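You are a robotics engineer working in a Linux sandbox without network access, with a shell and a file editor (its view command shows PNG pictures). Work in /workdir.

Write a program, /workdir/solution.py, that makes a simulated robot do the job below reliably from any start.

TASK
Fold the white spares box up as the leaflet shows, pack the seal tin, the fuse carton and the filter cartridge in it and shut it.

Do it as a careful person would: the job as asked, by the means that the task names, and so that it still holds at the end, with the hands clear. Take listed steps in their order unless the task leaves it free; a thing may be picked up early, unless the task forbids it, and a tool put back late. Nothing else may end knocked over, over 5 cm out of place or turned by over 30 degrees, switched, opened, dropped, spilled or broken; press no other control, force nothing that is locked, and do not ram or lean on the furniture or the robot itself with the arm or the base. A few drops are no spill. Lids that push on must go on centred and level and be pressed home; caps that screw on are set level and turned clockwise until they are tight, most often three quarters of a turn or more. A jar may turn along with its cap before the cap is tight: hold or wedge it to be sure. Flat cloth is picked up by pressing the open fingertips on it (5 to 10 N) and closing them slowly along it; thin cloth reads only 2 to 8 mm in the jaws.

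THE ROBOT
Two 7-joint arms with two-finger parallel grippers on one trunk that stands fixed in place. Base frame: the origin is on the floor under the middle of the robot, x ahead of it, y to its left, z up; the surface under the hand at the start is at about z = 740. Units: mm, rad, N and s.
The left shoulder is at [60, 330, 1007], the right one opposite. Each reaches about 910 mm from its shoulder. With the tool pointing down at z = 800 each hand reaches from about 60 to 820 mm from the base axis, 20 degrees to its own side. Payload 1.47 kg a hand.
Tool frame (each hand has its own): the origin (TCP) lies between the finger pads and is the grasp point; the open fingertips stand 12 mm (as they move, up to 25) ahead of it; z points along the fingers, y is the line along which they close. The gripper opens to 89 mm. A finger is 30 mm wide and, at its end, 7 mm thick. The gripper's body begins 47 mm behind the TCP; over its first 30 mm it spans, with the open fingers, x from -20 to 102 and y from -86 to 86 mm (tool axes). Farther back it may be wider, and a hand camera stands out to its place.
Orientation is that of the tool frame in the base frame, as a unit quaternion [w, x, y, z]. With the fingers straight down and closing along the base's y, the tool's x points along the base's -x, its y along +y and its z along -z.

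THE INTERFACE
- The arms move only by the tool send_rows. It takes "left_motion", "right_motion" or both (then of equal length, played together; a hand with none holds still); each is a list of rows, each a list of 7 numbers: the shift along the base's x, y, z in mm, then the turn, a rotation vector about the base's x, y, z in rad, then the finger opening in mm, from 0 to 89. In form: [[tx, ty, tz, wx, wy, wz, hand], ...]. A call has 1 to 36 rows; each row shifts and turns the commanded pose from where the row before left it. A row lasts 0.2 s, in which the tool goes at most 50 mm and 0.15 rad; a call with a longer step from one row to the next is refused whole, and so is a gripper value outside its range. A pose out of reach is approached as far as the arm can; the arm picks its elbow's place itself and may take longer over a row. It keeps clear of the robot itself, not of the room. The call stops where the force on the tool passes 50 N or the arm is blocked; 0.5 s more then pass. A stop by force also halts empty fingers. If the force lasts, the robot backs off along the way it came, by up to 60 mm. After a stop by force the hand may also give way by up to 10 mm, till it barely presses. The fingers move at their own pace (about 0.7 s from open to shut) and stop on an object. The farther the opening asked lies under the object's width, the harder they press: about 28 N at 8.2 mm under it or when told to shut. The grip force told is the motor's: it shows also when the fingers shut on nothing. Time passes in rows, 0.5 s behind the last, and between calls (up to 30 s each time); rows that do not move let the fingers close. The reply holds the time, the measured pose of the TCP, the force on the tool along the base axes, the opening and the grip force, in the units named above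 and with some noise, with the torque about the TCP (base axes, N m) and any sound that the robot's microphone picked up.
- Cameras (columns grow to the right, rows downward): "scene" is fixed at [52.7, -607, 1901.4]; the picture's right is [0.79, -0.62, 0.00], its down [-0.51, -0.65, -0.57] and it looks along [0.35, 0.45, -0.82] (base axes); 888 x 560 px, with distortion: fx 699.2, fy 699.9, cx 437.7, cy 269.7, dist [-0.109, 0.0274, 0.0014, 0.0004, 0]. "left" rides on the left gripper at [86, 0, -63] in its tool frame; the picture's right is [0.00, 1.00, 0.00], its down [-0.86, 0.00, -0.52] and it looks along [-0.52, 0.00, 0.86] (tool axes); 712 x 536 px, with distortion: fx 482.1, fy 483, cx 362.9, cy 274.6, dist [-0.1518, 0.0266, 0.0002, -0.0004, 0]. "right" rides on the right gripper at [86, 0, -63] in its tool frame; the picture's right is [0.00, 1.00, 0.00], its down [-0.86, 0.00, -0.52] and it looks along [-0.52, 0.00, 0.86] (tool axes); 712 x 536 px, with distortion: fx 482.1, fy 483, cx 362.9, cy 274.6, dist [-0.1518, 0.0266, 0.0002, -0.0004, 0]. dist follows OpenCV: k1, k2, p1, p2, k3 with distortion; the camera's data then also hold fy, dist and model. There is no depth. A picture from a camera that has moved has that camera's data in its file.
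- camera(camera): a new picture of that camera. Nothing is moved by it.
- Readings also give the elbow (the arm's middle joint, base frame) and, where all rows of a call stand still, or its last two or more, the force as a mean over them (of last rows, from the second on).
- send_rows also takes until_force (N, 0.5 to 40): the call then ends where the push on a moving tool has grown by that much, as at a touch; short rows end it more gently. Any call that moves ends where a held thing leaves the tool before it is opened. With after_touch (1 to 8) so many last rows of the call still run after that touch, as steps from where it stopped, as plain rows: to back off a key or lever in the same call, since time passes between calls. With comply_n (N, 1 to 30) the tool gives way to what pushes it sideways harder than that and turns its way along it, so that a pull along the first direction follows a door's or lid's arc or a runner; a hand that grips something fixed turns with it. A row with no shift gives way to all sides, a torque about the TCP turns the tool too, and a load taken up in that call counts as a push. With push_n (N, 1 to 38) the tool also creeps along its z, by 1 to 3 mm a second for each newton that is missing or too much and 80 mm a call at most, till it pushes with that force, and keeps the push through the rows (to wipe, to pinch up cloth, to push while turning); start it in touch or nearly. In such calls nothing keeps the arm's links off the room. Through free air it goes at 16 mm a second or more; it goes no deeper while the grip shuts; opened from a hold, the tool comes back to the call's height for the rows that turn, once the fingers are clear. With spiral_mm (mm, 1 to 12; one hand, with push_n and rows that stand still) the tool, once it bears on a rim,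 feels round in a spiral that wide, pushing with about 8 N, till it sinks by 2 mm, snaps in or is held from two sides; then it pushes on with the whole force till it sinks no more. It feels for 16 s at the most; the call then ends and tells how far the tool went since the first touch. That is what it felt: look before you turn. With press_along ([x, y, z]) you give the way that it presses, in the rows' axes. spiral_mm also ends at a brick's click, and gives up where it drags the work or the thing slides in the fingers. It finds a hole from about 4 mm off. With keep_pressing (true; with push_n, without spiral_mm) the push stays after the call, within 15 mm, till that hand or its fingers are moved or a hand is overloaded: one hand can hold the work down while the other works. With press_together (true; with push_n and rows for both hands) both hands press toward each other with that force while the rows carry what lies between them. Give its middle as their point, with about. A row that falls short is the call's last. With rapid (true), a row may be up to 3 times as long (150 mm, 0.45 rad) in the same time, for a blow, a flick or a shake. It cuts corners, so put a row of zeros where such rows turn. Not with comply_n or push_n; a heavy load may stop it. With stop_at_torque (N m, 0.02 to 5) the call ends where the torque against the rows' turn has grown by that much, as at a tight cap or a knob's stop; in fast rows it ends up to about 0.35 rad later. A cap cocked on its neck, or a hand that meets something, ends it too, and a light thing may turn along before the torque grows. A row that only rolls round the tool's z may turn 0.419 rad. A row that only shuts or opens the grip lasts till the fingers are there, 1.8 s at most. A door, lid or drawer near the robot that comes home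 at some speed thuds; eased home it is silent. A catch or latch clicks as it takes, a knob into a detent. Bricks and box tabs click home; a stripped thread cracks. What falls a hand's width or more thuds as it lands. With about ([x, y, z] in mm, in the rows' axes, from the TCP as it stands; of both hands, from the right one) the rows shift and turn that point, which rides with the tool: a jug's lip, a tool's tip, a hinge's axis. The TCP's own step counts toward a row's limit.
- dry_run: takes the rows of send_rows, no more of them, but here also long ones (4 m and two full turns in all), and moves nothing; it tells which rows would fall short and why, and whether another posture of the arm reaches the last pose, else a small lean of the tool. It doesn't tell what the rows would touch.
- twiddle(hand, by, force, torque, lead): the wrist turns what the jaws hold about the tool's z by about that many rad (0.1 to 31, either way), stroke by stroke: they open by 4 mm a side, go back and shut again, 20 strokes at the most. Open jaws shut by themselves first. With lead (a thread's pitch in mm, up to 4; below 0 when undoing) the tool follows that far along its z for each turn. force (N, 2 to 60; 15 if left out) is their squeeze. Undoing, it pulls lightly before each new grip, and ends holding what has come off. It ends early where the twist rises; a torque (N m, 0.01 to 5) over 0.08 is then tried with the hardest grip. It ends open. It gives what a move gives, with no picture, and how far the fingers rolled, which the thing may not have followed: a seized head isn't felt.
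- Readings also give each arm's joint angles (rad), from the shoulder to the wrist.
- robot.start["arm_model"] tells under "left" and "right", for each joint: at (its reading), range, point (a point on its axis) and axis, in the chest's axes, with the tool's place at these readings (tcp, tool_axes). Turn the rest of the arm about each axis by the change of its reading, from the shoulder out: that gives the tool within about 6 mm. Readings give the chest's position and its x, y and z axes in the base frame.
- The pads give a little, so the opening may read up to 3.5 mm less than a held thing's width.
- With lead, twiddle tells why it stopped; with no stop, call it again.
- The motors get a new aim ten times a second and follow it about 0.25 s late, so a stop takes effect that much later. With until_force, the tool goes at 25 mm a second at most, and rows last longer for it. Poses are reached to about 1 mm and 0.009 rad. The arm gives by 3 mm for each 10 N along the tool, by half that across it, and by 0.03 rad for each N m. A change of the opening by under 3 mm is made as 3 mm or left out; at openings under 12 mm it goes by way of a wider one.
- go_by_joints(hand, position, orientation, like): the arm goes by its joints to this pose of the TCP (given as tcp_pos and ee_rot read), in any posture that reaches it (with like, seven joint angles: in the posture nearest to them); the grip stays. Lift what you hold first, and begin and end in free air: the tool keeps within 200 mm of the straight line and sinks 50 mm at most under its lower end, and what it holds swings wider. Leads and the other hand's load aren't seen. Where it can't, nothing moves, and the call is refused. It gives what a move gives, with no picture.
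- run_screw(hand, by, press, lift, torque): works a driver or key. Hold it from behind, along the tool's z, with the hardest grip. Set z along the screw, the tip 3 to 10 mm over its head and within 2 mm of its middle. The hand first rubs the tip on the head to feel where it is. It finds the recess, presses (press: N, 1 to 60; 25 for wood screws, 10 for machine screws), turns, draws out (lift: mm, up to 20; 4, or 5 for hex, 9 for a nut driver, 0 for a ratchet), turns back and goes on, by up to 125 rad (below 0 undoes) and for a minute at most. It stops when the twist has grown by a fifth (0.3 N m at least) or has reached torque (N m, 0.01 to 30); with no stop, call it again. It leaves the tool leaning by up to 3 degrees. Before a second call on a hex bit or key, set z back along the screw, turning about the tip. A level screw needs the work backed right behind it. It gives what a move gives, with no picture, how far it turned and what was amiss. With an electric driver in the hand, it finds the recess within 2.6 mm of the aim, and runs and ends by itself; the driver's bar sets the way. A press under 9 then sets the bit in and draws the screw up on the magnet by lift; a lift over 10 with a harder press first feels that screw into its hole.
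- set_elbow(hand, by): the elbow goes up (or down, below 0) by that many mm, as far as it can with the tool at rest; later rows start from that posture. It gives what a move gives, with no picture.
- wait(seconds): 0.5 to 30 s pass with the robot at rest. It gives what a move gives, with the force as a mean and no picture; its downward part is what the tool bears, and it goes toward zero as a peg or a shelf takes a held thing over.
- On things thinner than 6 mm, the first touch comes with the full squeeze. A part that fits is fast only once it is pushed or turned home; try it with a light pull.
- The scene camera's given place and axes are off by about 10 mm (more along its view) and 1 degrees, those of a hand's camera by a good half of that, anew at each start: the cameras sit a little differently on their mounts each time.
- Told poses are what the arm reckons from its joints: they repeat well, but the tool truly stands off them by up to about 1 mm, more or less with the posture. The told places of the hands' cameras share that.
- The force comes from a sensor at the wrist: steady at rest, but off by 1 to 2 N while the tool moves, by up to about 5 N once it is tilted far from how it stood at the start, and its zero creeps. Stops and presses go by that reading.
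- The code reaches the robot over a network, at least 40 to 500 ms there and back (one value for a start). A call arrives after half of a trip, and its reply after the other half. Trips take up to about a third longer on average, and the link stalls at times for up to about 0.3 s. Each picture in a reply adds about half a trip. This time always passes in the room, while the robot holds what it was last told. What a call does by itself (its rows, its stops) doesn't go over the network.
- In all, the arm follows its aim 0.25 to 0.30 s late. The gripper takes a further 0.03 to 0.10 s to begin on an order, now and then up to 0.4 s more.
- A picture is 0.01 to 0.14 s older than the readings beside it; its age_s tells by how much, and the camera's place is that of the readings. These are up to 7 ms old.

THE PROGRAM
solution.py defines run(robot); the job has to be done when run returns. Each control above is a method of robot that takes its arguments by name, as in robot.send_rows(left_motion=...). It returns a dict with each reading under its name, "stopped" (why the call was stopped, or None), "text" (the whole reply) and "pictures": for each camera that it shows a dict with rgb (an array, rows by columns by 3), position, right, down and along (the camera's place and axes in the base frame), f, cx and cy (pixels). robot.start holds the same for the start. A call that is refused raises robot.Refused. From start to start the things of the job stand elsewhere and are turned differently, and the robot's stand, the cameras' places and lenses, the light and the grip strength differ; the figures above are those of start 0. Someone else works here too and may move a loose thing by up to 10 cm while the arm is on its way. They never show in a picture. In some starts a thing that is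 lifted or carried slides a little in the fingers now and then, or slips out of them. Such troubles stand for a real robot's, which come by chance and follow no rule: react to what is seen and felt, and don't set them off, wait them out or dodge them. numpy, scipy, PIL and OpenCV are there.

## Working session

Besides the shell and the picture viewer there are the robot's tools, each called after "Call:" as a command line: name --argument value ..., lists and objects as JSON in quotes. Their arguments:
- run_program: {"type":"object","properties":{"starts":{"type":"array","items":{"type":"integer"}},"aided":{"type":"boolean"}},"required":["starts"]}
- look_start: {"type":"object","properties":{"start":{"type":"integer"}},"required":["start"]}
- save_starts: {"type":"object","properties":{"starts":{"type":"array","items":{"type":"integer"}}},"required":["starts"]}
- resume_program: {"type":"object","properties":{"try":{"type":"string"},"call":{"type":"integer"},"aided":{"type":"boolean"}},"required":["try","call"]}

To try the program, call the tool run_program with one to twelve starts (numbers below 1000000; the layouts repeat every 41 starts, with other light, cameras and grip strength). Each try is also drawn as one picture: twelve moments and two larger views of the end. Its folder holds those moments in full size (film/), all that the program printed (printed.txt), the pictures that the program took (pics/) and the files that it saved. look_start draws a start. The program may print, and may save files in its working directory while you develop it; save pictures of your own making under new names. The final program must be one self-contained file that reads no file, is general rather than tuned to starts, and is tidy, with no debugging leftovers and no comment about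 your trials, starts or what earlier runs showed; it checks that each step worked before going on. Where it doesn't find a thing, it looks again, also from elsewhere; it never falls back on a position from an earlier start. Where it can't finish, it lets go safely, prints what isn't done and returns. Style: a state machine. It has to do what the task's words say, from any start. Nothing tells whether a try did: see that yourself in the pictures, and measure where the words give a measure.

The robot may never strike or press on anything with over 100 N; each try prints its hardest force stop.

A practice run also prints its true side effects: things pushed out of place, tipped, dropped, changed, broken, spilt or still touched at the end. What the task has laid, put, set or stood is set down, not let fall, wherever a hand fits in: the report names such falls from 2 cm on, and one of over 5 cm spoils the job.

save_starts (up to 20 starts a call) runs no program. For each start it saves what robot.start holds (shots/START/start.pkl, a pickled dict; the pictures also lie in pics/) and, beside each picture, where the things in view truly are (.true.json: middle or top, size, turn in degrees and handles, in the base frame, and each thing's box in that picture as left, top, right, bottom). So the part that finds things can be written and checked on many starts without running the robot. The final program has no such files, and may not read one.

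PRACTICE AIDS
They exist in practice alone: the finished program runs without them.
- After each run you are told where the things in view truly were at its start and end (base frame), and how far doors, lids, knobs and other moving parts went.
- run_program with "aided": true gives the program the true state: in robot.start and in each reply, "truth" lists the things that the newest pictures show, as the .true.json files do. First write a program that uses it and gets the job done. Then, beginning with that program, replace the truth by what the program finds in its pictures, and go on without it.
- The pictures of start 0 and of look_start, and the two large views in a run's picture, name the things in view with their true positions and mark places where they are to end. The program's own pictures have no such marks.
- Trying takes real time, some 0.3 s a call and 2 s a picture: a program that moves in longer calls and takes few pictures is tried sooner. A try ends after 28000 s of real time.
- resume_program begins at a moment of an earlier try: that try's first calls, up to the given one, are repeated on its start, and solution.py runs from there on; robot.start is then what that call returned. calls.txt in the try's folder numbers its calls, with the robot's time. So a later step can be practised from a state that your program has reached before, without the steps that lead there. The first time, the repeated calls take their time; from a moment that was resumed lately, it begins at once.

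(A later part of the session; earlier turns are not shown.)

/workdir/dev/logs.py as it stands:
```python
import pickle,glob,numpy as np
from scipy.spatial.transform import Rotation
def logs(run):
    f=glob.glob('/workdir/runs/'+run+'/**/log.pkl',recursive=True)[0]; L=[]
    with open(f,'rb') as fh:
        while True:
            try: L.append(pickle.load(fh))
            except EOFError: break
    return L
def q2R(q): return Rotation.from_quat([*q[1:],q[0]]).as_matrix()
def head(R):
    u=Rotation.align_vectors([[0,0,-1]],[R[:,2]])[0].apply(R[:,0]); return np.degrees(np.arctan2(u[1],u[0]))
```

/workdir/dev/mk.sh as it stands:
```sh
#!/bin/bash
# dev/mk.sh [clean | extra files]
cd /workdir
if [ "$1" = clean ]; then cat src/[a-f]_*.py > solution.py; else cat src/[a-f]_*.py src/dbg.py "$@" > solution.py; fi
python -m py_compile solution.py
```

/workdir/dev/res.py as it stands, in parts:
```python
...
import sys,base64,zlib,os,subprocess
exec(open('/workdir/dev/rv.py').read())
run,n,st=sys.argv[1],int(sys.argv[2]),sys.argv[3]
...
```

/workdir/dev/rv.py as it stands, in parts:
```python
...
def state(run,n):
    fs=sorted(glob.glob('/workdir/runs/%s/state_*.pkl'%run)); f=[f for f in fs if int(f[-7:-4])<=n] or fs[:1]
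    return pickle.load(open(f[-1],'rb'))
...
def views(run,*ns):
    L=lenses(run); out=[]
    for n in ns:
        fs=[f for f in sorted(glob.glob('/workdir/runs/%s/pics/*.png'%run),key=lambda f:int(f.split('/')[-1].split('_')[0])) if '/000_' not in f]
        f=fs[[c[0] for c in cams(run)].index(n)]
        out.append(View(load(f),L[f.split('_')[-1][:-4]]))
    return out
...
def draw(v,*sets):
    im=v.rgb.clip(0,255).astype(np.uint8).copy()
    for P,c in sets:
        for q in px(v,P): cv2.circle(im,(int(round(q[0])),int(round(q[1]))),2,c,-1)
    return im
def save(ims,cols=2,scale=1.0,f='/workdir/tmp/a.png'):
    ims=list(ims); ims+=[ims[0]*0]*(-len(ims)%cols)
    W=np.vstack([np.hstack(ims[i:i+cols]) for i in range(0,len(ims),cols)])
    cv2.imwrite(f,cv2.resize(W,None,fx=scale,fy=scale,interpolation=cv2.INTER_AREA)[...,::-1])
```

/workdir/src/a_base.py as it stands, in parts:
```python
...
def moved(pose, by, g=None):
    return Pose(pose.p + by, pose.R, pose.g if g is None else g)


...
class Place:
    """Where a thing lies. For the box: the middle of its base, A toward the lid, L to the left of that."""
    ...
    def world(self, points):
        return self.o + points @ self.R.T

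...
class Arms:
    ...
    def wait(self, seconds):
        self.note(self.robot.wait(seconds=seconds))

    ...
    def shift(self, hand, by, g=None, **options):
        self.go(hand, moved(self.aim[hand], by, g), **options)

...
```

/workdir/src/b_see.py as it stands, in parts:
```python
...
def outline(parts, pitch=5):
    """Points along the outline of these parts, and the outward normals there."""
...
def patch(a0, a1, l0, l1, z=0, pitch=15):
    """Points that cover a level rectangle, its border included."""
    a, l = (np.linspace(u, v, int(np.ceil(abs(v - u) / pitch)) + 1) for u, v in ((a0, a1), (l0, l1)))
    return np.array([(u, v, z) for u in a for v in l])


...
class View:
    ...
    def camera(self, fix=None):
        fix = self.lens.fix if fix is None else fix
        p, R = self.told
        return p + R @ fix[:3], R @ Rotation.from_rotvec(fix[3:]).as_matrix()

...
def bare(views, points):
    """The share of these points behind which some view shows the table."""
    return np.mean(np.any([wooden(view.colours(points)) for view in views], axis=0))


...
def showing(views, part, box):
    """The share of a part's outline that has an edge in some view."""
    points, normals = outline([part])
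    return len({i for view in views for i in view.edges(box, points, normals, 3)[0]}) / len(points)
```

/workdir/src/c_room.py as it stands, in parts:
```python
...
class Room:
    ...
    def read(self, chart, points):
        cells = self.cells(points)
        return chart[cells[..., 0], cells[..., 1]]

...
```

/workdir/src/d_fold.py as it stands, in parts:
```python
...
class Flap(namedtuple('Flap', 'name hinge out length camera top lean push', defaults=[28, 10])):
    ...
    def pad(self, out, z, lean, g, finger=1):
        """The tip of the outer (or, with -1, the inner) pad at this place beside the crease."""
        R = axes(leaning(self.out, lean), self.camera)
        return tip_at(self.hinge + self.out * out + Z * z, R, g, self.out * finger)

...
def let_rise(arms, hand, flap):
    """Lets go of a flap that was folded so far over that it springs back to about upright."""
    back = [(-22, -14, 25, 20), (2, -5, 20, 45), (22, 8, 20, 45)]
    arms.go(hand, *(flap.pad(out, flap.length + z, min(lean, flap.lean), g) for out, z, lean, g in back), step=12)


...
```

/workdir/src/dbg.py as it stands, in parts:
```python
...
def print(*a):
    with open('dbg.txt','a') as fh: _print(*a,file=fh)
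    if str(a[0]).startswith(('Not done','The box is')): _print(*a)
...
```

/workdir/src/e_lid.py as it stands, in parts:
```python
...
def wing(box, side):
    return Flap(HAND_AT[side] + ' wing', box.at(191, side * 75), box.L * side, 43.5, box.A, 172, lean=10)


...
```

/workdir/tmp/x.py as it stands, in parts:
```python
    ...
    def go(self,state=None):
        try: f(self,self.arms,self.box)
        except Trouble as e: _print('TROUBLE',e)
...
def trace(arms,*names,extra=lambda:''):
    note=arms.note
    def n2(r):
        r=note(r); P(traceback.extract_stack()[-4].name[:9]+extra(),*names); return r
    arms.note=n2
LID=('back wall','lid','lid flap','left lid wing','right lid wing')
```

Call:
resume_program --try "076_start14" --call 161 --aided true

```text
start 14: the program ran to its end; ended at 850 s after 293 calls; force stops 0; side effects: none; picture: runs/080_start14/film.png
truly, at the start (base frame, mm): white spares box middle [530.0, 95.0, 741.0], turned -65.0 degrees; seal tin middle [486.0, -126.0, 750.0], turned 81.0 degrees; white spares box inside top [532.0, 95.0, 743.0], turned -65.0 degrees; fuse carton middle [680.0, -90.0, 750.0], turned -43.0 degrees; filter cartridge middle [630.0, -275.0, 750.0], turned 164.0 degrees; white spares box left front ear middle [401.0, 152.0, 741.0], turned to -0.0 degrees (shut 90.0, open 0.0); white spares box left side middle [485.0, 192.0, 741.0], turned to -0.0 degrees (shut 90.0, open 0.0); white spares box front wall middle [447.0, 55.0, 741.0], turned to -0.0 degrees (shut 90.0, open 0.0); white spares box wall top middle [421.0, 43.0, 741.0], turned to -0.0 degrees (shut 90.0, open 0.0); white spares box left back ear middle [568.0, 230.0, 741.0], turned to 0.0 degrees (shut 90.0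, open 0.0); white spares box inner wall middle [395.0, 31.0, 741.0], turned to -0.0 degrees (shut 90.0, open 0.0); white spares box right front ear middle [492.0, -42.0, 741.0], turned to -0.0 degrees (shut 90.0, open 0.0); white spares box back wall middle [614.0, 134.0, 741.0], turned to -0.0 degrees (shut 90.0, open 0.0); worn seal middle [572.0, 338.0, 745.0], turned 90.0 degrees; white spares box left lid wing middle [654.0, 259.0, 741.0], turned to 0.0 degrees (shut 90.0, open 0.0); white spares box right side middle [576.0, -2.0, 741.0], turned to -0.0 degrees (shut 90.0, open 0.0)
truly, at the end (base frame, mm): white spares box middle [576.0, -115.0, 741.0], turned 1.0 degrees; seal tin middle [543.0, -149.0, 753.0], turned 172.0 degrees; white spares box inside top [576.0, -113.0, 743.0], turned 1.0 degrees; fuse carton middle [577.0, -111.0, 753.0], turned -9.0 degrees; filter cartridge middle [613.0, -151.0, 753.0], turned -107.0 degrees; knurled piston nut middle [642.0, 463.0, 872.0], turned -90.0 degrees; follower plate middle [642.0, 463.0, 858.0], turned 90.0 degrees; grease tub middle [382.0, -570.0, 764.0], turned -90.0 degrees; new seal middle [642.0, 463.0, 847.0], turned 90.0 degrees; guide ring middle [642.0, 463.0, 834.0], turned 90.0 degrees; new seal middle [642.0, 463.0, 820.0], turned 90.0 degrees; worn seal middle [572.0, 338.0, 745.0], turned 90.0 degrees; white spares box wall top middle [577.0, -179.0, 794.0], turned to 73.7 degrees (shut 90.0, open 0.0)
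truly, parts that move: white spares box left front ear turns from 90 (shut) to 0 (open) degrees: -0 at the start, -0 to 95.1 on the way, 89.6 at the end; white spares box left side turns from 90 (shut) to 0 (open) degrees: -0 at the start, -0 to 92 on the way, 89.2 at the end; white spares box front wall turns from 90 (shut) to 0 (open) degrees: -0 at the start, -0 to 90.7 on the way, 89.7 at the end; white spares box wall top turns from 90 (shut) to 0 (open) degrees: -0 at the start, -0 to 82.7 on the way, 73.7 at the end; white spares box left back ear turns from 90 (shut) to 0 (open) degrees: 0 at the start, 0 to 109.5 on the way, 89.5 at the end; white spares box inner wall turns from 90 (shut) to 0 (open) degrees: -0 at the start, -0 to 130.4 on the way, 105.1 at the end; white spares box right front ear turns from 90 (shut) to 0 (open) degrees: -0 at the start, -0 to 92.6 on the way, 89.6 at the end; white spares box back wall turns from 90 (shut) to 0 (open) degrees: -0 at the start, -0.8 to 90.8 on the way, 42.5 at the end
Not done: shutting the lid.
```

```bash
cd /workdir; cat runs/080_start14/dbg.txt | cut -c1-150
```

```text
inspect_tray #5 t309 err 1,0,-0.3 FW=34 IW=30 LBE=89 LFE=80 LS=64 RBE=80 RFE=76 RS=71 WT=4 @572,90,8
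plan #5 t309  
drag #14 t323  FW=35 LFE=79 @550,98,4
inspect_tray #19 t328 err 0,1,-0.1 
plan #19 t328  
raise_front #38 t363  FW=43 IW=38 LFE=80 RFE=81 RS=70 WT=5 @551,98,4
inspect_tray #44 t372 err 1,0,-0.2 @549,99,4
plan #44 t372  
   heard #66 click, click ['press_tabs', 'shift']
roll_front #68 t427  FW=90 IW=97 LBE=90 LFE=90 LS=89 RBE=81 RFE=90 RS=89 WT=83 @546,100,4
inspect_tray #73 t435 err 2,0,-0.4 
plan #73 t435  
roll_front #94 t477  IW=98 LS=91 WT=81 @550,100,3
inspect_tray #99 t484 err 1,2,-0.1 
pack #112 t505  
pack #125 t525  @550,101,3
pack #137 t545  
pack #137 t545  
turn_tray #144 t561  IW=100 WT=79 @556,-10,90
inspect_lid #149 t566 err 1,1,-0.1 
crease #181 t635  LBE=89 LLW=88 LF=49 RLW=89 @559,-9,90
inspect_lid #188 t645 err 0,2,-0.3 
raise_lid #198 t666  BW=20 IW=104 WT=75 @560,-6,89
close_lid #207 t691  BW=91 FW=91 LBE=94 LLW=86 lid=40 LF=48 RBE=93 WT=74 @566,-13,88
tuck_lid #219 t713  BW=47 FW=90 LBE=89 LLW=85 lid=22 LF=64 RBE=86 @568,-107,90
inspect_shut #224 t719 err 0,0,0.3 
Trouble in inspect_shut: the box is not where it was left
inspect_shut #234 t732 err 1,-0,0.2 
close_lid #243 t757  BW=91 IW=105 LBE=95 LLW=83 lid=40 RBE=94 RFE=91 RS=88 @572,-113,89
tuck_lid #256 t781  BW=44 LBE=90 LLW=82 LS=90 lid=21 LF=81 RBE=85 RFE=90 @572,-116,91
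inspect_shut #261 t786 err 0,1,-0.3 
close_lid #270 t812  BW=91 LBE=94 LLW=79 lid=40 RBE=93 @577,-120,90
tuck_lid #283 t836  BW=42 LBE=90 LLW=78 LS=89 lid=20 RBE=85 @576,-115,91
inspect_shut #288 t842 err 1,-0,0.3 
Giving up at close_lid.
Not done: shutting the lid.
```

```bash
cd /workdir; python dev/log.py 080_start14 189 219 | cut -c1-190;  python dev/log.py 076_start10 260 292 | grep "bring\|tuck_in\|press_lid" | cut -c1-190
```

```text
189 t650 raise_lid.travel |l 213,76,60 f=0,0,0 w30.1 |r -62,-56,70 f=0,0,0 w32.0   | 
190 t651 raise_lid.pinch_front |r -63,-55,31 f=1,-0,0 w32.0   | 
191 t653 raise_lid.pinch_front |r -63,-54,31 f=1,-0,0 w9.6   | IW=102 WT=78 @559,-7,89 tin@525,-18,13 cart@559,28,13 cart@594,-21,13
192 t654 raise_lid.swing_lid |l 175,75,23 f=-0,0,1 w30.4   | 
193 t656 raise_lid.swing_lid |l 175,75,23 f=-0,1,0 w2.9   | LLW=90 @560,-7,89 tin@526,-18,13 cart@560,28,13 cart@595,-21,13
194 t661 raise_lid.swing_lid |l 153,75,69 f=1,2,1 w3.2   | BW=27 IW=104 WT=76
195 t662 raise_lid.swing_lid |l 153,74,69 f=-0,0,0 w30.1   | BW=20 LLW=88 @560,-6,89
196 t664 raise_lid.swing_lid |l 172,75,127 f=0,-0,0 w30.1   | 
197 t665 unpinch.shift |r -62,-55,31 f=0,0,0 w32.3   | WT=75
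198 t666 unpinch.shift |r -63,-54,70 f=1,-0,-0 w32.3   | 
199 t670 bring_lid_over.travel |l 273,-0,66 f=-0,0,0 w0.0 |r -72,-0,72 f=1,-0,0 w38.4   | 
200 t671 hold.shift |r -72,0,58 f=0,-0,0 w38.4   | 
201 t673 hold.press |r -70,-1,50 f=-2,5,15 w39.7   | WT=74 cart@560,29,13
202 t674 hold.press |r -72,-0,50 f=1,-0,12 w39.0   | 
203 t678 close_lid.bring_lid_over |l 106,-0,144 f=1,-1,2 w0.0   | lid=45 @562,-13,89 tin@528,-24,13 cart@562,22,13 cart@598,-27,13
204 t681 close_lid.bring_lid_over |l 127,-0,11 f=1,-0,0 w0.0   | BW=29 lid=34 RBE=82 @562,-12,89 tin@528,-23,13 cart@562,23,13
205 t684 close_lid.bring_lid_over |l 72,-0,37 f=3,3,4 w0.0   | BW=82 lid=24 RBE=89 cart@563,23,13
206 t688 close_lid.bring_lid_over |l 25,-5,95 f=16,4,13 w0.0   | BW=91 FW=91 LBE=94 LLW=87 lid=40 LF=48 @566,-13,88 tin@532,-24,13 cart@567,21,13 cart@601,-28,13
207 t691 close_lid.bring_lid_over |l 45,-2,70 f=2,-1,4 w72.0   | LLW=86 RBE=93 cart@567,22,13
208 t692 tuck_in.release |r -86,1,56 f=1,0,0 w38.4   | BW=90 FW=90 LBE=92 RBE=91
209 t694 tuck_lid.tuck_in |r -126,-0,112 f=1,0,0 w38.4   | LBE=90 RBE=90 @566,-21,89 tin@532,-32,13 cart@566,14,13 cart@601,-35,13
210 t695 tuck_lid.tuck_in |l 39,-1,60 f=2,-0,3 w70.4   | @567,-43,90 tin@534,-55,13 cart@567,-7,13 cart@603,-56,13
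211 t698 tuck_lid.tuck_in |r -61,-0,77 f=-1,-1,0 w38.4   | BW=82 lid=44 LF=118 RBE=89 @568,-43,90
212 t700 tuck_lid.tuck_in |l 39,-2,48 f=2,0,6 w72.3 |r -65,0,56 f=-1,1,0 w38.4   | BW=84 LF=109
213 t702 tuck_lid.tuck_in |r -94,-0,96 f=1,0,-0 w38.4   | BW=61 LBE=89 lid=26 LF=62 RBE=87 @568,-99,90 tin@534,-113,13 cart@567,-64,13 cart@603,-113,13
214 t703 tuck_lid.press_lid |l 38,-1,35 f=0,-0,0 w70.1   | BW=58 lid=25 LF=61 @568,-102,90 tin@534,-115,13 cart@567,-66,13 cart@603,-115,13
215 t705 tuck_lid.press_lid |r -57,-0,72 f=1,-0,1 w38.4   | BW=56 lid=24 LF=83 @568,-106,90 tin@534,-119,13 cart@567,-70,13 cart@604,-119,13
216 t707 press_lid.lower |r -55,-1,50 f=0,-0,4 w38.4   | BW=53 LLW=85 lid=27 LF=120 RBE=86 cart@603,-120,13
217 t709 press_lid.shift |l 68,-0,66 f=-0,-0,0 w70.1   | BW=44 lid=39 LF=110 RBE=85 @568,-107,90 tin@534,-120,13 cart@567,-71,13
218 t711 press_lid.shift |r -57,0,58 f=1,-0,1 w38.4   | BW=47 lid=35 LF=95 RBE=86
219 t713 tuck_lid.press_lid |l 107,-1,196 f=-0,-0,0 w70.1 |r -97,0,186 f=1,0,-0 w38.4   | lid=22 LF=64
267 t536 bring_lid_over.travel |l 273,0,65 f=-0,1,0 w0.0 |r -72,1,71 f=-0,0,0 w40.3   | 
270 t543 close_lid.bring_lid_over |l 106,-1,145 f=1,1,2 w0.0   | lid=45 RFE=91 RS=89 WT=85 @468,19,91 tin@435,6,13 cart@466,55,13 cart@504,6,13
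271 t546 close_lid.bring_lid_over |l 128,-1,12 f=1,2,-0 w0.0   | BW=33 LBE=84 lid=30 RBE=84 RFE=90 tin@435,7,13 cart@466,56,13 cart@504,7,13
272 t549 close_lid.bring_lid_over |l 72,-0,36 f=2,1,0 w0.0   | BW=85 LBE=89 lid=24 RBE=89
273 t553 close_lid.bring_lid_over |l 14,-1,88 f=1,2,1 w0.0   | BW=90 LBE=90 lid=55 @468,20,91 tin@435,8,13 cart@466,57,13 cart@504,8,13
274 t557 close_lid.bring_lid_over |l 45,-1,67 f=-0,1,2 w70.3   | lid=54 RBE=90
275 t558 tuck_in.release |r -85,1,59 f=0,0,-0 w39.3 STOP  | 
276 t559 tuck_in.release |r -86,-3,67 f=-0,0,0 w39.3   | 
277 t560 tuck_lid.tuck_in |r -127,-0,112 f=-0,0,0 w38.9   | tin@435,7,13
278 t562 tuck_lid.tuck_in |l 38,-1,60 f=1,1,1 w69.9   | lid=61 @468,17,91 tin@435,4,13 cart@467,54,13 cart@504,4,13
279 t565 tuck_lid.tuck_in |r -62,-1,78 f=-4,-0,2 w39.3   | BW=85 LBE=89 lid=71 LF=103 RBE=89 @468,22,91 tin@435,9,13 cart@467,59,13 cart@504,9,13
280 t568 tuck_lid.tuck_in |l 40,-1,46 f=4,1,1 w72.0 |r -66,-0,56 f=-4,0,-1 w38.9   | BW=86 LLW=89 lid=81 LF=100 @468,24,91 tin@435,11,13 cart@467,62,13 cart@504,11,13
281 t569 tuck_lid.tuck_in |r -88,0,63 f=0,-0,-0 w39.3 STOP  | BW=87 FW=89 lid=83 LF=93 @468,15,91 tin@435,2,13 cart@467,53,13 cart@505,2,13
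282 t571 tuck_lid.tuck_in |r -95,0,97 f=-0,-0,-0 w39.3   | RLW=89
283 t572 tuck_lid.press_lid |l 37,-0,38 f=-1,2,3 w69.9   | lid=87 LF=91 @469,15,91 tin@436,2,13 cart@468,53,13
284 t574 tuck_lid.press_lid |r -57,0,72 f=-0,0,0 w38.9   | 
285 t576 press_lid.lower |r -56,-0,55 f=0,-0,2 w39.3 STOP  | BW=88 FW=90 IW=94 LBE=90 lid=92 LF=86 RBE=90 WT=86
286 t578 press_lid.shift |l 67,1,66 f=-0,1,-0 w69.5   | LBE=89 RBE=89
287 t580 press_lid.shift |r -57,0,65 f=-0,0,-1 w39.3   | 
288 t583 tuck_lid.press_lid |l 107,-0,196 f=-0,1,-0 w69.5 |r -97,1,193 f=-0,0,0 w38.9   | 
```

```bash
cd /workdir; grep -h "^crease " runs/07[356]_*/dbg.txt | cut -c1-100; python dev/log.py 080_start14 150 181 | grep "fold_over\|let_rise" | cut -c1-150;  python dev/log.py 076_start10 200 260 | grep "fold_over\|crease.stand_up" | cut -c1-150
```

```text
crease #229 t502  IW=89 LLW=91 LS=89 LF=52 RLW=91 RS=89 @458,21,90
crease #244 t447  LLW=138 @417,-8,89
crease #278 t511  LF=49 RBE=80 RLW=90 @417,-8,90
crease #360 t664  LLW=90 LF=50 RLW=89 @457,22,90
crease #391 t772  LLW=90 LF=48 RLW=91 @507,22,90
crease #268 t566  LLW=89 LF=50 RLW=91 @510,-58,89
crease #200 t694  LLW=90 LF=50 RLW=90 @473,22,90
crease #249 t499  LLW=90 LF=50 RLW=90 @466,22,90
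crease #271 t529  LLW=89 LF=50 RLW=90 @511,-57,90
crease #318 t583  LLW=90 LF=50 RLW=90 @450,-10,90
crease #255 t534  LLW=116 @467,-50,89
crease #280 t579  LLW=63 @467,-50,89
crease #305 t625  LLW=65 @467,-50,89
crease #280 t509  LLW=89 LF=50 RLW=90 @467,-9,90
crease #265 t497  LLW=89 LF=50 RLW=90 @466,21,90
crease #298 t576  LLW=90 LF=51 RLW=90 @457,22,90
160 t587 fold_flap.fold_over |l 191,103,7 f=1,0,-0 w44.5   | LLW=11
161 t591 fold_flap.fold_over |l 190,44,27 f=0,3,0 w14.4   | LLW=134 tin@525,-20,13 cart@594,-23,13
162 t594 fold_flap.fold_over |l 191,32,10 f=1,2,2 w14.1   | LLW=171 @559,-9,89
163 t596 crease.let_rise |l 190,75,54 f=0,-0,-0 w44.5   | LLW=88
170 t609 fold_flap.fold_over |l 190,-102,7 f=-0,-1,0 w44.5   | RLW=21
171 t613 fold_flap.fold_over |l 191,-43,28 f=0,-3,1 w14.7   | RLW=141
172 t616 fold_flap.fold_over |l 190,-31,10 f=-0,-3,3 w14.4   | RLW=172
173 t618 crease.let_rise |l 190,-74,55 f=-0,-0,-1 w45.1   | RLW=89
179 t631 fold_flap.fold_over |l 262,0,7 f=-0,-0,0 w45.1   | LF=17
180 t634 fold_flap.fold_over |l 218,-1,36 f=4,-1,-0 w37.8   | LF=101
228 t449 stand_up.fold_over |l 191,102,8 f=-1,-1,-1 w45.6   | LLW=15 tin@432,12,13
229 t453 stand_up.fold_over |l 190,43,29 f=-1,2,0 w14.5   | LLW=138
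230 t456 stand_up.fold_over |l 191,33,12 f=-0,4,5 w14.5   | LLW=172
231 t458 crease.stand_up |l 191,75,59 f=-1,-0,-1 w44.7   | LLW=90
237 t470 stand_up.fold_over |l 191,-102,7 f=-0,-0,-0 w44.7   | RLW=21
238 t474 stand_up.fold_over |l 191,-43,29 f=1,-2,2 w14.1   | RLW=141 cart@501,11,13
239 t477 stand_up.fold_over |l 191,-33,13 f=-0,-3,5 w14.1   | RLW=172
240 t479 crease.stand_up |l 191,-75,59 f=0,0,0 w44.3   | RLW=90
247 t494 crease_tuck.fold_over |l 263,-0,7 f=-1,0,-0 w44.3   | LF=19
248 t497 crease_tuck.fold_over |l 217,-1,36 f=3,0,-1 w38.0   | LF=102 cart@465,59,13
```

```bash
cd /workdir; cat > tmp/e.py <<'E'
@only
def e(self,arms,box):
    trace(arms,*LID,'left side','right side','left back ear','right back ear')
    arms.wait(0.5)
    for c in ('right','left','scene'): self.robot.camera(camera=c)
    arms.wait(0.5)
    print(TRUTH)
E
X="tmp/x.py tmp/e.py" python dev/res.py 080_start14 206 close_lid
```

```text
(no output)
```

Call:
resume_program --try "080_start14" --call 206 --aided true

```text
start 14: the program ran to its end; ended at 379 s after 5 calls; force stops 0; side effects: none; picture: runs/081_start14/film.png
truly, at the start (base frame, mm): white spares box middle [530.0, 95.0, 741.0], turned -65.0 degrees; seal tin middle [486.0, -126.0, 750.0], turned 81.0 degrees; white spares box inside top [532.0, 95.0, 743.0], turned -65.0 degrees; fuse carton middle [680.0, -90.0, 750.0], turned -43.0 degrees; filter cartridge middle [630.0, -275.0, 750.0], turned 164.0 degrees; white spares box left front ear middle [401.0, 152.0, 741.0], turned to -0.0 degrees (shut 90.0, open 0.0); white spares box left side middle [485.0, 192.0, 741.0], turned to -0.0 degrees (shut 90.0, open 0.0); white spares box front wall middle [447.0, 55.0, 741.0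], turned to -0.0 degrees (shut 90.0, open 0.0); white spares box wall top middle [421.0, 43.0, 741.0], turned to -0.0 degrees (shut 90.0, open 0.0); white spares box left back ear middle [568.0, 230.0, 741.0], turned to 0.0 degrees (shut 90.0, open 0.0); white spares box inner wall middle [395.0, 31.0, 741.0], turned to -0.0 degrees (shut 90.0, open 0.0); white spares box right front ear middle [492.0, -42.0, 741.0], turned to -0.0 degrees (shut 90.0, open 0.0); white spares box back wall middle [614.0, 134.0, 741.0], turned to -0.0 degrees (shut 90.0, open 0.0); worn seal middle [572.0, 338.0, 745.0], turned 90.0 degrees; white spares box left lid wing middle [654.0, 259.0, 741.0], turned to 0.0 degrees (shut 90.0, open 0.0); white spares box right side middle [576.0, -2.0, 741.0], turned to -0.0 degrees (shut 90.0, open 0.0)
truly, at the end (base frame, mm): white spares box middle [549.0, 99.0, 741.0], turned -86.0 degrees; seal tin middle [486.0, -126.0, 750.0], turned 81.0 degrees; white spares box inside top [551.0, 99.0, 743.0], turned -86.0 degrees; fuse carton middle [680.0, -90.0, 750.0], turned -43.0 degrees; filter cartridge middle [630.0, -275.0, 750.0], turned 164.0 degrees; white spares box inner wall middle [440.0, 91.0, 807.0], turned to 37.9 degrees (shut 90.0, open 0.0); white spares box wall top middle [443.0, 92.0, 779.0], turned to 5.3 degrees (shut 90.0, open 0.0); white spares box front wall middle [464.0, 93.0, 759.0], turned to 43.0 degrees (shut 90.0, open 0.0); white spares box right front ear middle [486.0, 31.0, 775.0], turned to 81.0 degrees (shut 90.0, open 0.0); white spares box left back ear middle [609.0, 170.0, 777.0], turned to 88.9 degrees (shut 90.0, open 0.0); white spares box right back ear middle [622.0, 40.0, 775.0], turned to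 80.3 degrees (shut 90.0, open 0.0); white spares box left front ear middle [477.0, 161.0, 777.0], turned to 80.3 degrees (shut 90.0, open 0.0); white spares box back wall middle [642.0, 105.0, 742.0], turned to 0.0 degrees (shut 90.0, open 0.0); white spares box right side middle [555.0, 9.0, 766.0], turned to 70.1 degrees (shut 90.0, open 0.0); white spares box left side middle [543.0, 191.0, 765.0], turned to 63.9 degrees (shut 90.0, open 0.0); white spares box lid middle [728.0, 111.0, 742.0], turned to -0.0 degrees (shut 90.0, open 0.0)
truly, parts that move: white spares box left front ear turns from 90 (shut) to 0 (open) degrees: -0 at the start, -0 to 95.1 on the way, 80.3 at the end; white spares box left side turns from 90 (shut) to 0 (open) degrees: -0 at the start, -0 to 63.9 on the way, 63.9 at the end; white spares box front wall turns from 90 (shut) to 0 (open) degrees: -0 at the start, -0 to 89.4 on the way, 43 at the end; white spares box wall top turns from 90 (shut) to 0 (open) degrees: -0 at the start, -0 to 13.3 on the way, 5.3 at the end; white spares box left back ear turns from 90 (shut) to 0 (open) degrees: 0 at the start, 0 to 89.1 on the way, 88.9 at the end; white spares box inner wall turns from 90 (shut) to 0 (open) degrees: -0 at the start, -0 to 75.2 on the way, 37.9 at the end; white spares box right front ear turns from 90 (shut) to 0 (open) degrees: -0 at the start, -0 to 92.6 on the way, 81 at the end; white spares box back wall turns from 90 (shut) to 0 (open) degrees: -0 at the start, -0.2 to 0.2 on the way, 0 at the end
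```

Call:
resume_program --try "080_start14" --call 367 --aided true

```text
start 14: the program ran to its end; ended at 690 s after 5 calls; force stops 0; side effects: spares box roll is still touched; spares box lid is still touched; picture: runs/082_start14/film.png
truly, at the start (base frame, mm): white spares box middle [530.0, 95.0, 741.0], turned -65.0 degrees; seal tin middle [486.0, -126.0, 750.0], turned 81.0 degrees; white spares box inside top [532.0, 95.0, 743.0], turned -65.0 degrees; fuse carton middle [680.0, -90.0, 750.0], turned -43.0 degrees; filter cartridge middle [630.0, -275.0, 750.0], turned 164.0 degrees; white spares box left front ear middle [401.0, 152.0, 741.0], turned to -0.0 degrees (shut 90.0, open 0.0); white spares box left side middle [485.0, 192.0, 741.0], turned to -0.0 degrees (shut 90.0, open 0.0); white spares box front wall middle [447.0, 55.0, 741.0], turned to -0.0 degrees (shut 90.0, open 0.0); white spares box wall top middle [421.0, 43.0, 741.0], turned to -0.0 degrees (shut 90.0, open 0.0); white spares box left back ear middle [568.0, 230.0, 741.0], turned to 0.0 degrees (shut 90.0, open 0.0); white spares box inner wall middle [395.0, 31.0, 741.0], turned to -0.0 degrees (shut 90.0, open 0.0); white spares box right front ear middle [492.0, -42.0, 741.0], turned to -0.0 degrees (shut 90.0, open 0.0); white spares box back wall middle [614.0, 134.0, 741.0], turned to -0.0 degrees (shut 90.0, open 0.0); worn seal middle [572.0, 338.0, 745.0], turned 90.0 degrees; white spares box left lid wing middle [654.0, 259.0, 741.0], turned to 0.0 degrees (shut 90.0, open 0.0); white spares box right side middle [576.0, -2.0, 741.0], turned to -0.0 degrees (shut 90.0, open 0.0)
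truly, at the end (base frame, mm): white spares box middle [566.0, -13.0, 741.0], turned -2.0 degrees; seal tin middle [532.0, -24.0, 753.0], turned 168.0 degrees; fuse carton middle [567.0, 17.0, 753.0], turned -2.0 degrees; white spares box lid middle [567.0, 12.0, 839.0], turned to 39.9 degrees (shut 90.0, open 0.0); white spares box wall top middle [564.0, -76.0, 793.0], turned to 74.5 degrees (shut 90.0, open 0.0); white spares box front wall middle [564.0, -80.0, 767.0], turned to 90.6 degrees (shut 90.0, open 0.0); white spares box inner wall middle [564.0, -73.0, 769.0], turned to 104.5 degrees (shut 90.0, open 0.0); white spares box lid flap middle [565.0, -49.0, 886.0], turned to 48.2 degrees (shut 90.0, open 0.0); white spares box left lid wing middle [488.0, -1.0, 829.0], turned to 84.3 degrees (shut 90.0, open 0.0); white spares box back wall middle [569.0, 53.0, 767.0], turned to 91.1 degrees (shut 90.0, open 0.0); white spares box right lid wing middle [644.0, -8.0, 829.0], turned to 88.9 degrees (shut 90.0, open 0.0); white spares box left back ear middle [515.0, 45.0, 767.0], turned to 103.4 degrees (shut 90.0, open 0.0); white spares box right back ear middle [623.0, 41.0, 768.0], turned to 103.0 degrees (shut 90.0, open 0.0); white spares box left side middle [485.0, -10.0, 767.0], turned to 90.6 degrees (shut 90.0, open 0.0); white spares box right side middle [649.0, -17.0, 767.0], turned to 88.6 degrees (shut 90.0, open 0.0); box leaflet middle [917.0, -288.0, 873.0], turned -90.0 degrees
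truly, parts that move: white spares box left front ear turns from 90 (shut) to 0 (open) degrees: -0 at the start, -0 to 91 on the way, 90.2 at the end; white spares box left side turns from 90 (shut) to 0 (open) degrees: -0 at the start, -0 to 92 on the way, 90.6 at the end; white spares box front wall turns from 90 (shut) to 0 (open) degrees: -0 at the start, -0 to 90.7 on the way, 90.6 at the end; white spares box wall top turns from 90 (shut) to 0 (open) degrees: -0 at the start, -0 to 82.7 on the way, 74.5 at the end; white spares box left back ear turns from 90 (shut) to 0 (open) degrees: 0 at the start, 0 to 109.5 on the way, 103.4 at the end; white spares box inner wall turns from 90 (shut) to 0 (open) degrees: -0 at the start, -0 to 130.4 on the way, 104.5 at the end; white spares box right front ear turns from 90 (shut) to 0 (open) degrees: -0 at the start, -0 to 91 on the way, 90.1 at the end; white spares box back wall turns from 90 (shut) to 0 (open) degrees: -0 at the start, -0.8 to 91.1 on the way, 91.1 at the end
```

```bash
cd /workdir; ls runs/082_start14/pics | tail -8; head -2 runs/082_start14/dbg.txt | cut -c1-250; python - <<'E'
import cv2,glob,numpy as np
fs=sorted(glob.glob('/workdir/runs/082_start14/pics/*.png'))
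print(fs[-4:])
ims=[cv2.imread(f) for f in fs[-3:]]
ims=[cv2.resize(i,(int(i.shape[1]*536/i.shape[0]),536)) for i in ims]
cv2.imwrite('/workdir/tmp/a.png',np.hstack(ims))
E
```

```text
423_right.json
423_right.png
424_left.json
424_left.png
425_scene.json
425_scene.png
#1 go BW=91.0 L=39.9 LF=48.2 LLW=85.8 RLW=88.9 LBE=100.8 |l 24.7,-5.5,94.6 f=16,4,13 w0.0 |r -77.7,-4.1,49.4 f=-6,-1,14 w40.0 box -5.8,-6.7,-1.7 tilt 0 
#5 go BW=91.1 L=39.9 LF=48.2 LLW=84.4 RLW=88.9 LS=90.7 RS=88.6 LBE=103.4 RBE=103.0 |l 24.5,-5.5,94.5 f=15,4,13 w0.0 |r -77.8,-4.1,49.4 f=-7,-1,14 w40.0 box -5.8,-6.7,-1.7 tilt 0 
['/workdir/runs/082_start14/pics/423_right.png', '/workdir/runs/082_start14/pics/424_left.png', '/workdir/runs/082_start14/pics/425_scene.png']
```

View /workdir/tmp/a.png

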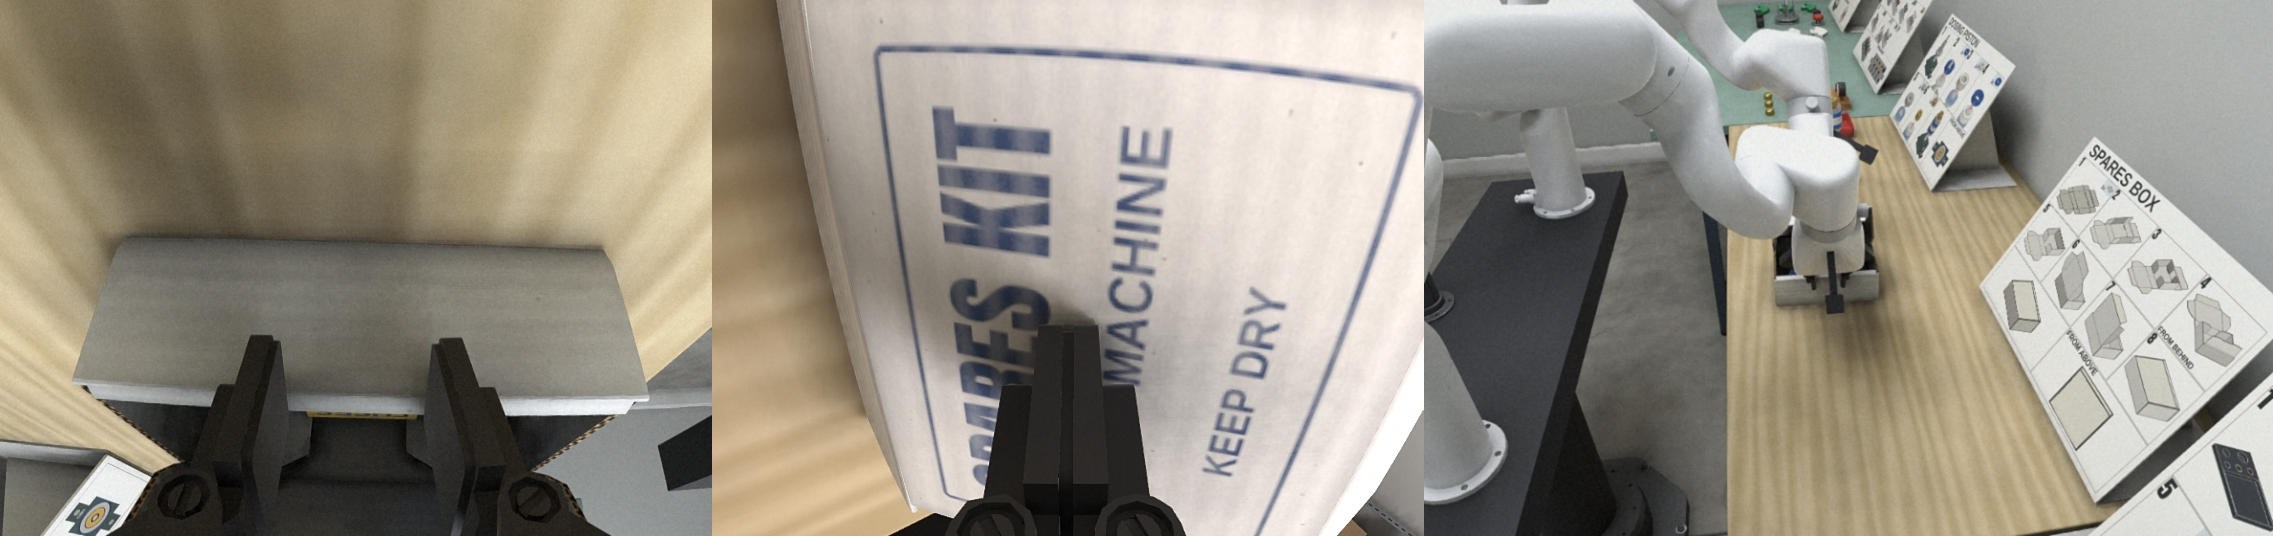

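```bash
cd /workdir; cat > tmp/e.py <<'E'
@only
def e(self,arms,box):
    trace(arms,'left lid wing','lid')
    arms.aim['left']=arms.aim['left']._replace(g=14)
    flap=wing(box,1); a0=arms.aim['left']
    def rise():
        let_rise(arms,'left',flap); arms.wait(3)
        arms.go('left',flap.pad(8,32,10,20),flap.pad(-10,28,10,14),flap.pad(-26,20,10,14),a0,step=8)
    for d in (2,4,7):
        arms.go('left',moved(a0,-Z*d),step=1)
        rise()
    arms.go('left',moved(a0,-Z*3),step=1); arms.wait(10); rise()
    # press near the crease
    arms.go('left',moved(a0,-Z*1+box.L*18),step=2); arms.shift('left',-Z*3,step=1); arms.shift('left',-Z*3,step=1); arms.go('left',a0,step=5); rise()
E
X="tmp/x.py tmp/e.py" python dev/res.py 080_start14 162 crease
```

```text
(no output)
```

Call:
resume_program --try "080_start14" --call 323 --aided true

```text
start 14: the program ran to its end; ended at 658 s after 24 calls; force stops 0; side effects: spares box lid is still touched; spares box left dust is still touched; picture: runs/083_start14/film.png
truly, at the start (base frame, mm): white spares box middle [530.0, 95.0, 741.0], turned -65.0 degrees; seal tin middle [486.0, -126.0, 750.0], turned 81.0 degrees; white spares box inside top [532.0, 95.0, 743.0], turned -65.0 degrees; fuse carton middle [680.0, -90.0, 750.0], turned -43.0 degrees; filter cartridge middle [630.0, -275.0, 750.0], turned 164.0 degrees; white spares box left front ear middle [401.0, 152.0, 741.0], turned to -0.0 degrees (shut 90.0, open 0.0); white spares box left side middle [485.0, 192.0, 741.0], turned to -0.0 degrees (shut 90.0, open 0.0); white spares box front wall middle [447.0, 55.0, 741.0], turned to -0.0 degrees (shut 90.0, open 0.0); white spares box wall top middle [421.0, 43.0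, 741.0], turned to -0.0 degrees (shut 90.0, open 0.0); white spares box left back ear middle [568.0, 230.0, 741.0], turned to 0.0 degrees (shut 90.0, open 0.0); white spares box inner wall middle [395.0, 31.0, 741.0], turned to -0.0 degrees (shut 90.0, open 0.0); white spares box right front ear middle [492.0, -42.0, 741.0], turned to -0.0 degrees (shut 90.0, open 0.0); white spares box back wall middle [614.0, 134.0, 741.0], turned to -0.0 degrees (shut 90.0, open 0.0); worn seal middle [572.0, 338.0, 745.0], turned 90.0 degrees; white spares box left lid wing middle [654.0, 259.0, 741.0], turned to 0.0 degrees (shut 90.0, open 0.0); white spares box right side middle [576.0, -2.0, 741.0], turned to -0.0 degrees (shut 90.0, open 0.0)
truly, at the end (base frame, mm): white spares box middle [559.0, -9.0, 742.0], turned -1.0 degrees; seal tin middle [525.0, -20.0, 753.0], turned 170.0 degrees; white spares box inside top [559.0, -7.0, 743.0], turned -1.0 degrees; fuse carton middle [559.0, 26.0, 753.0], turned 0.0 degrees; filter cartridge middle [594.0, -23.0, 753.0], turned -107.0 degrees; white spares box left lid wing middle [504.0, 174.0, 744.0], turned to 171.3 degrees (shut 90.0, open 0.0); white spares box back wall middle [561.0, 83.0, 741.0], turned to -0.2 degrees (shut 90.0, open 0.0); white spares box lid middle [562.0, 170.0, 741.0], turned to 0.2 degrees (shut 90.0, open 0.0); white spares box right back ear middle [614.0, 58.0, 768.0], turned to 81.0 degrees (shut 90.0, open 0.0); white spares box left back ear middle [508.0, 55.0, 766.0], turned to 89.4 degrees (shut 90.0, open 0.0); white spares box lid flap middle [563.0, 253.0, 742.0], turned to 0.2 degrees (shut 90.0, open 0.0); white spares box right lid wing middle [658.0, 172.0, 742.0], turned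 to 0.5 degrees (shut 90.0, open 0.0); white spares box left side middle [478.0, -8.0, 767.0], turned to 91.2 degrees (shut 90.0, open 0.0); white spares box right side middle [641.0, -10.0, 767.0], turned to 88.7 degrees (shut 90.0, open 0.0); worn seal middle [572.0, 338.0, 745.0], turned 90.0 degrees; white spares box inner wall middle [558.0, -69.0, 769.0], turned to 100.4 degrees (shut 90.0, open 0.0)
truly, parts that move: white spares box left front ear turns from 90 (shut) to 0 (open) degrees: -0 at the start, -0 to 91 on the way, 89.6 at the end; white spares box left side turns from 90 (shut) to 0 (open) degrees: -0 at the start, -0 to 92 on the way, 91.2 at the end; white spares box front wall turns from 90 (shut) to 0 (open) degrees: -0 at the start, -0 to 90.7 on the way, 89.6 at the end; white spares box wall top turns from 90 (shut) to 0 (open) degrees: -0 at the start, -0 to 82.7 on the way, 78.7 at the end; white spares box left back ear turns from 90 (shut) to 0 (open) degrees: 0 at the start, 0 to 109.5 on the way, 89.4 at the end; white spares box inner wall turns from 90 (shut) to 0 (open) degrees: -0 at the start, -0 to 130.4 on the way, 100.4 at the end; white spares box right front ear turns from 90 (shut) to 0 (open) degrees: -0 at the start, -0 to 91 on the way, 89.6 at the end; white spares box back wall turns from 90 (shut) to 0 (open) degrees: -0 at the start, -0.8 to 0.7 on the way, -0.2 at the end
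```

```bash
cd /workdir; cut -c1-90 runs/083_start14/dbg.txt
```

```text
#1 go LLW=172.0 L=0.2 |l 191.0,31.3,9.0 f=1,3,5 w14.4 |r 137.3,-2.0,8.8 f=1,1,32 w58.2 box
#2 go LLW=92.6 L=0.2 |l 190.5,74.8,53.9 f=0,-0,-0 w44.5 |r 137.3,-2.0,8.8 f=0,2,32 w58.2 b
#3 e LLW=92.6 L=0.2 |l 190.4,75.1,54.2 f=0,-0,-0 w44.5 |r 137.3,-2.0,8.8 f=0,2,32 w58.2 bo
#4 go LLW=172.0 L=0.2 |l 190.6,31.4,9.2 f=0,2,2 w14.4 |r 137.3,-2.0,8.8 f=1,2,32 w58.2 box
#5 go LLW=172.0 L=0.2 |l 190.6,31.3,8.9 f=1,4,10 w14.4 |r 137.3,-2.0,8.7 f=1,1,32 w58.2 bo
#6 go LLW=98.3 L=0.2 |l 190.7,75.2,54.1 f=0,0,-1 w45.1 |r 137.3,-2.0,8.8 f=1,1,32 w58.2 bo
#7 e LLW=98.3 L=0.2 |l 190.7,75.0,54.0 f=0,-0,-1 w45.1 |r 137.3,-2.0,8.7 f=1,2,32 w58.2 bo
#8 go LLW=171.4 L=0.2 |l 190.6,31.5,9.6 f=0,0,2 w13.1 |r 137.3,-2.0,8.7 f=1,2,32 w58.2 box
#9 go LLW=172.0 L=0.2 |l 190.7,31.1,8.9 f=2,4,13 w13.1 |r 137.2,-2.0,8.8 f=0,2,33 w58.9 bo
#10 go LLW=101.7 L=0.2 |l 190.2,75.5,53.9 f=0,-0,-0 w45.1 |r 137.3,-2.0,8.8 f=-1,3,34 w58.
#11 e LLW=101.7 L=0.2 |l 190.2,75.2,53.9 f=1,-0,0 w45.1 |r 137.3,-2.1,8.7 f=-0,1,34 w57.9 
#12 go LLW=171.8 L=0.2 |l 190.7,32.4,9.2 f=1,2,2 w13.4 |r 137.3,-2.1,8.7 f=-0,1,34 w57.9 b
#13 go LLW=172.0 L=0.2 |l 190.6,31.9,8.8 f=2,5,8 w14.1 |r 137.3,-2.1,8.7 f=0,1,33 w57.9 bo
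#14 go LLW=172.0 L=0.2 |l 190.6,31.7,9.1 f=2,5,8 w14.1 |r 137.3,-2.1,8.8 f=0,1,33 w58.2 bo
#15 go LLW=103.6 L=0.2 |l 190.4,75.4,53.8 f=0,-1,-0 w45.1 |r 137.3,-2.1,8.7 f=-0,1,34 w57.
#16 e LLW=103.5 L=0.2 |l 190.2,75.9,54.2 f=-0,-1,-1 w45.1 |r 137.3,-2.1,8.7 f=-0,1,34 w57.
#17 go LLW=172.0 L=0.2 |l 190.0,32.5,9.0 f=-0,2,3 w14.4 |r 137.3,-2.1,8.7 f=0,1,34 w57.9 b
#18 go LLW=167.5 L=0.2 |l 190.3,49.8,8.5 f=0,-1,2 w14.1 |r 137.3,-2.1,8.7 f=0,1,33 w57.9 b
#19 go LLW=170.5 L=0.2 |l 190.4,50.2,7.0 f=1,0,4 w14.1 |r 137.3,-2.1,8.7 f=0,1,34 w57.9 bo
#20 go LLW=172.0 L=0.2 |l 190.3,49.9,6.3 f=2,3,10 w14.1 |r 137.3,-2.1,8.7 f=0,1,33 w57.9 b
#21 go LLW=172.0 L=0.2 |l 189.8,33.5,9.1 f=0,3,3 w14.4 |r 137.3,-2.1,8.8 f=0,1,33 w58.2 bo
#22 go LLW=103.6 L=0.2 |l 190.2,75.8,54.5 f=0,-0,0 w45.1 |r 137.3,-2.1,8.7 f=-0,1,34 w57.9
#23 e LLW=103.6 L=0.2 |l 190.3,75.6,54.5 f=0,-0,0 w45.1 |r 137.3,-2.1,8.7 f=0,1,34 w57.9 b
#24 go LLW=171.2 L=0.2 |l 190.3,33.1,9.5 f=0,2,2 w14.1 |r 137.3,-2.1,8.7 f=0,1,34 w57.9 bo
```

```bash
cd /workdir; sed -n 120,252p src/b_see.py | grep -n "def showing" -A22; grep -n "def bare" -A12 src/b_see.py; sed -n 12,40p dev/rv.py; ls runs/080_start14/pics | sed -n 1,200p | tr '\n' ' ' | cut -c1-900
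```

```text
130:def showing(views, part, box):
131-    """The share of a part's outline that has an edge in some view."""
132-    points, normals = outline([part])
133-    return len({i for view in views for i in view.edges(box, points, normals, 3)[0]}) / len(points)
185:def bare(views, points):
186-    """The share of these points behind which some view shows the table."""
187-    return np.mean(np.any([wooden(view.colours(points)) for view in views], axis=0))
188-
189-
190-def coloured(views, spare, points):
191-    """The largest share of these points that a view shows in this spare's colour."""
192-    return max(np.mean(spare.colour(*tint(view.colours(points))[:, ::2].T)) for view in views)
193-
194-
195-def shifted(view, parts, box):
196-    """Whether the table shows, from above and clear of the side walls, where these parts are thought to lie."""
197-    points, normals = outline(parts)
def views(run,*ns):
    L=lenses(run); out=[]
    for n in ns:
        fs=[f for f in sorted(glob.glob('/workdir/runs/%s/pics/*.png'%run),key=lambda f:int(f.split('/')[-1].split('_')[0])) if '/000_' not in f]
        f=fs[[c[0] for c in cams(run)].index(n)]
        out.append(View(load(f),L[f.split('_')[-1][:-4]]))
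    return out
from functools import lru_cache
@lru_cache
def cams(run):
    return [(n,kw['camera'],r['stack'],r['box']) for n,name,kw,r in logs(run) if name=='camera']
def px(v,P):
    x,y,_=np.moveaxis(v.sights(P),-1,0); k1,k2,p1,p2,k3=v.dist; r2=x*x+y*y; rad=1+r2*(k1+r2*k2)
    return np.stack([v.focal[0]*x*rad+v.centre[0],v.focal[1]*y*rad+v.centre[1]],-1)[r2<1.7]
def draw(v,*sets):
    im=v.rgb.clip(0,255).astype(np.uint8).copy()
    for P,c in sets:
        for q in px(v,P): cv2.circle(im,(int(round(q[0])),int(round(q[1]))),2,c,-1)
    return im
def save(ims,cols=2,scale=1.0,f='/workdir/tmp/a.png'):
    ims=list(ims); ims+=[ims[0]*0]*(-len(ims)%cols)
    W=np.vstack([np.hstack(ims[i:i+cols]) for i in range(0,len(ims),cols)])
    cv2.imwrite(f,cv2.resize(W,None,fx=scale,fy=scale,interpolation=cv2.INTER_AREA)[...,::-1])
198_right.json 198_right.png 202_left.json 202_left.png 203_right.json 203_right.png 205_left.json 205_left.png 206_right.json 206_right.png 217_left.json 217_left.png 218_right.json 218_right.png 222_left.json 222_left.png 223_right.json 223_right.png 244_left.json 244_left.png 245_right.json 245_right.png 249_left.json 249_left.png 276_left.json 276_left.png 277_right.json 277_right.png 281_left.json 281_left.png 304_left.json 304_left.png 305_right.json 305_right.png 307_right.json 307_right.png 312_left.json 312_left.png 318_right.json 318_right.png 319_left.json 319_left.png 321_right.json 321_right.png 326_left.json 326_left.png 331_right.json 331_right.png 332_left.json 332_left.png 334_right.json 334_right.png 340_left.json 340_left.png 345_right.json 345_right.png 347_left.json 347_left.png 357_left.json 357_left.png 358_right.json 358_right.png 398_left.json 398_left.png 399_ri
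```

```bash
cd /workdir; sed -i "s/f=fs\[\[c\[0\] for c in cams(run)\].index(n)\]/f=fs[len(fs)-len(cams(run))+[c[0] for c in cams(run)].index(n)]/" dev/rv.py; dev/mk.sh; cat > tmp/q3.py <<'E'
exec(open('/workdir/dev/rv.py').read())
ims=[]
for run,n in (('080_start14',73),('080_start14',99)):
    vs=views(run,n-1,n); b=Place(*state(run,n)['box'])
    print([showing(vs,p,b) for p in('rim','lid','front')],bare(vs,b.world(patch(-110,-90,-60,60))))
    ims+=[draw(v,(b.world(outline(['rim'])[0]),(255,0,0)),(b.world(patch(-110,-90,-60,60)),(0,0,255))) for v in vs]
save(ims,2,0.9)
E
python tmp/q3.py
```

```text
[0.6081081081081081, 1.0, 0.0] 1.0
[0.7162162162162162, 1.0, 0.0] 1.0
```

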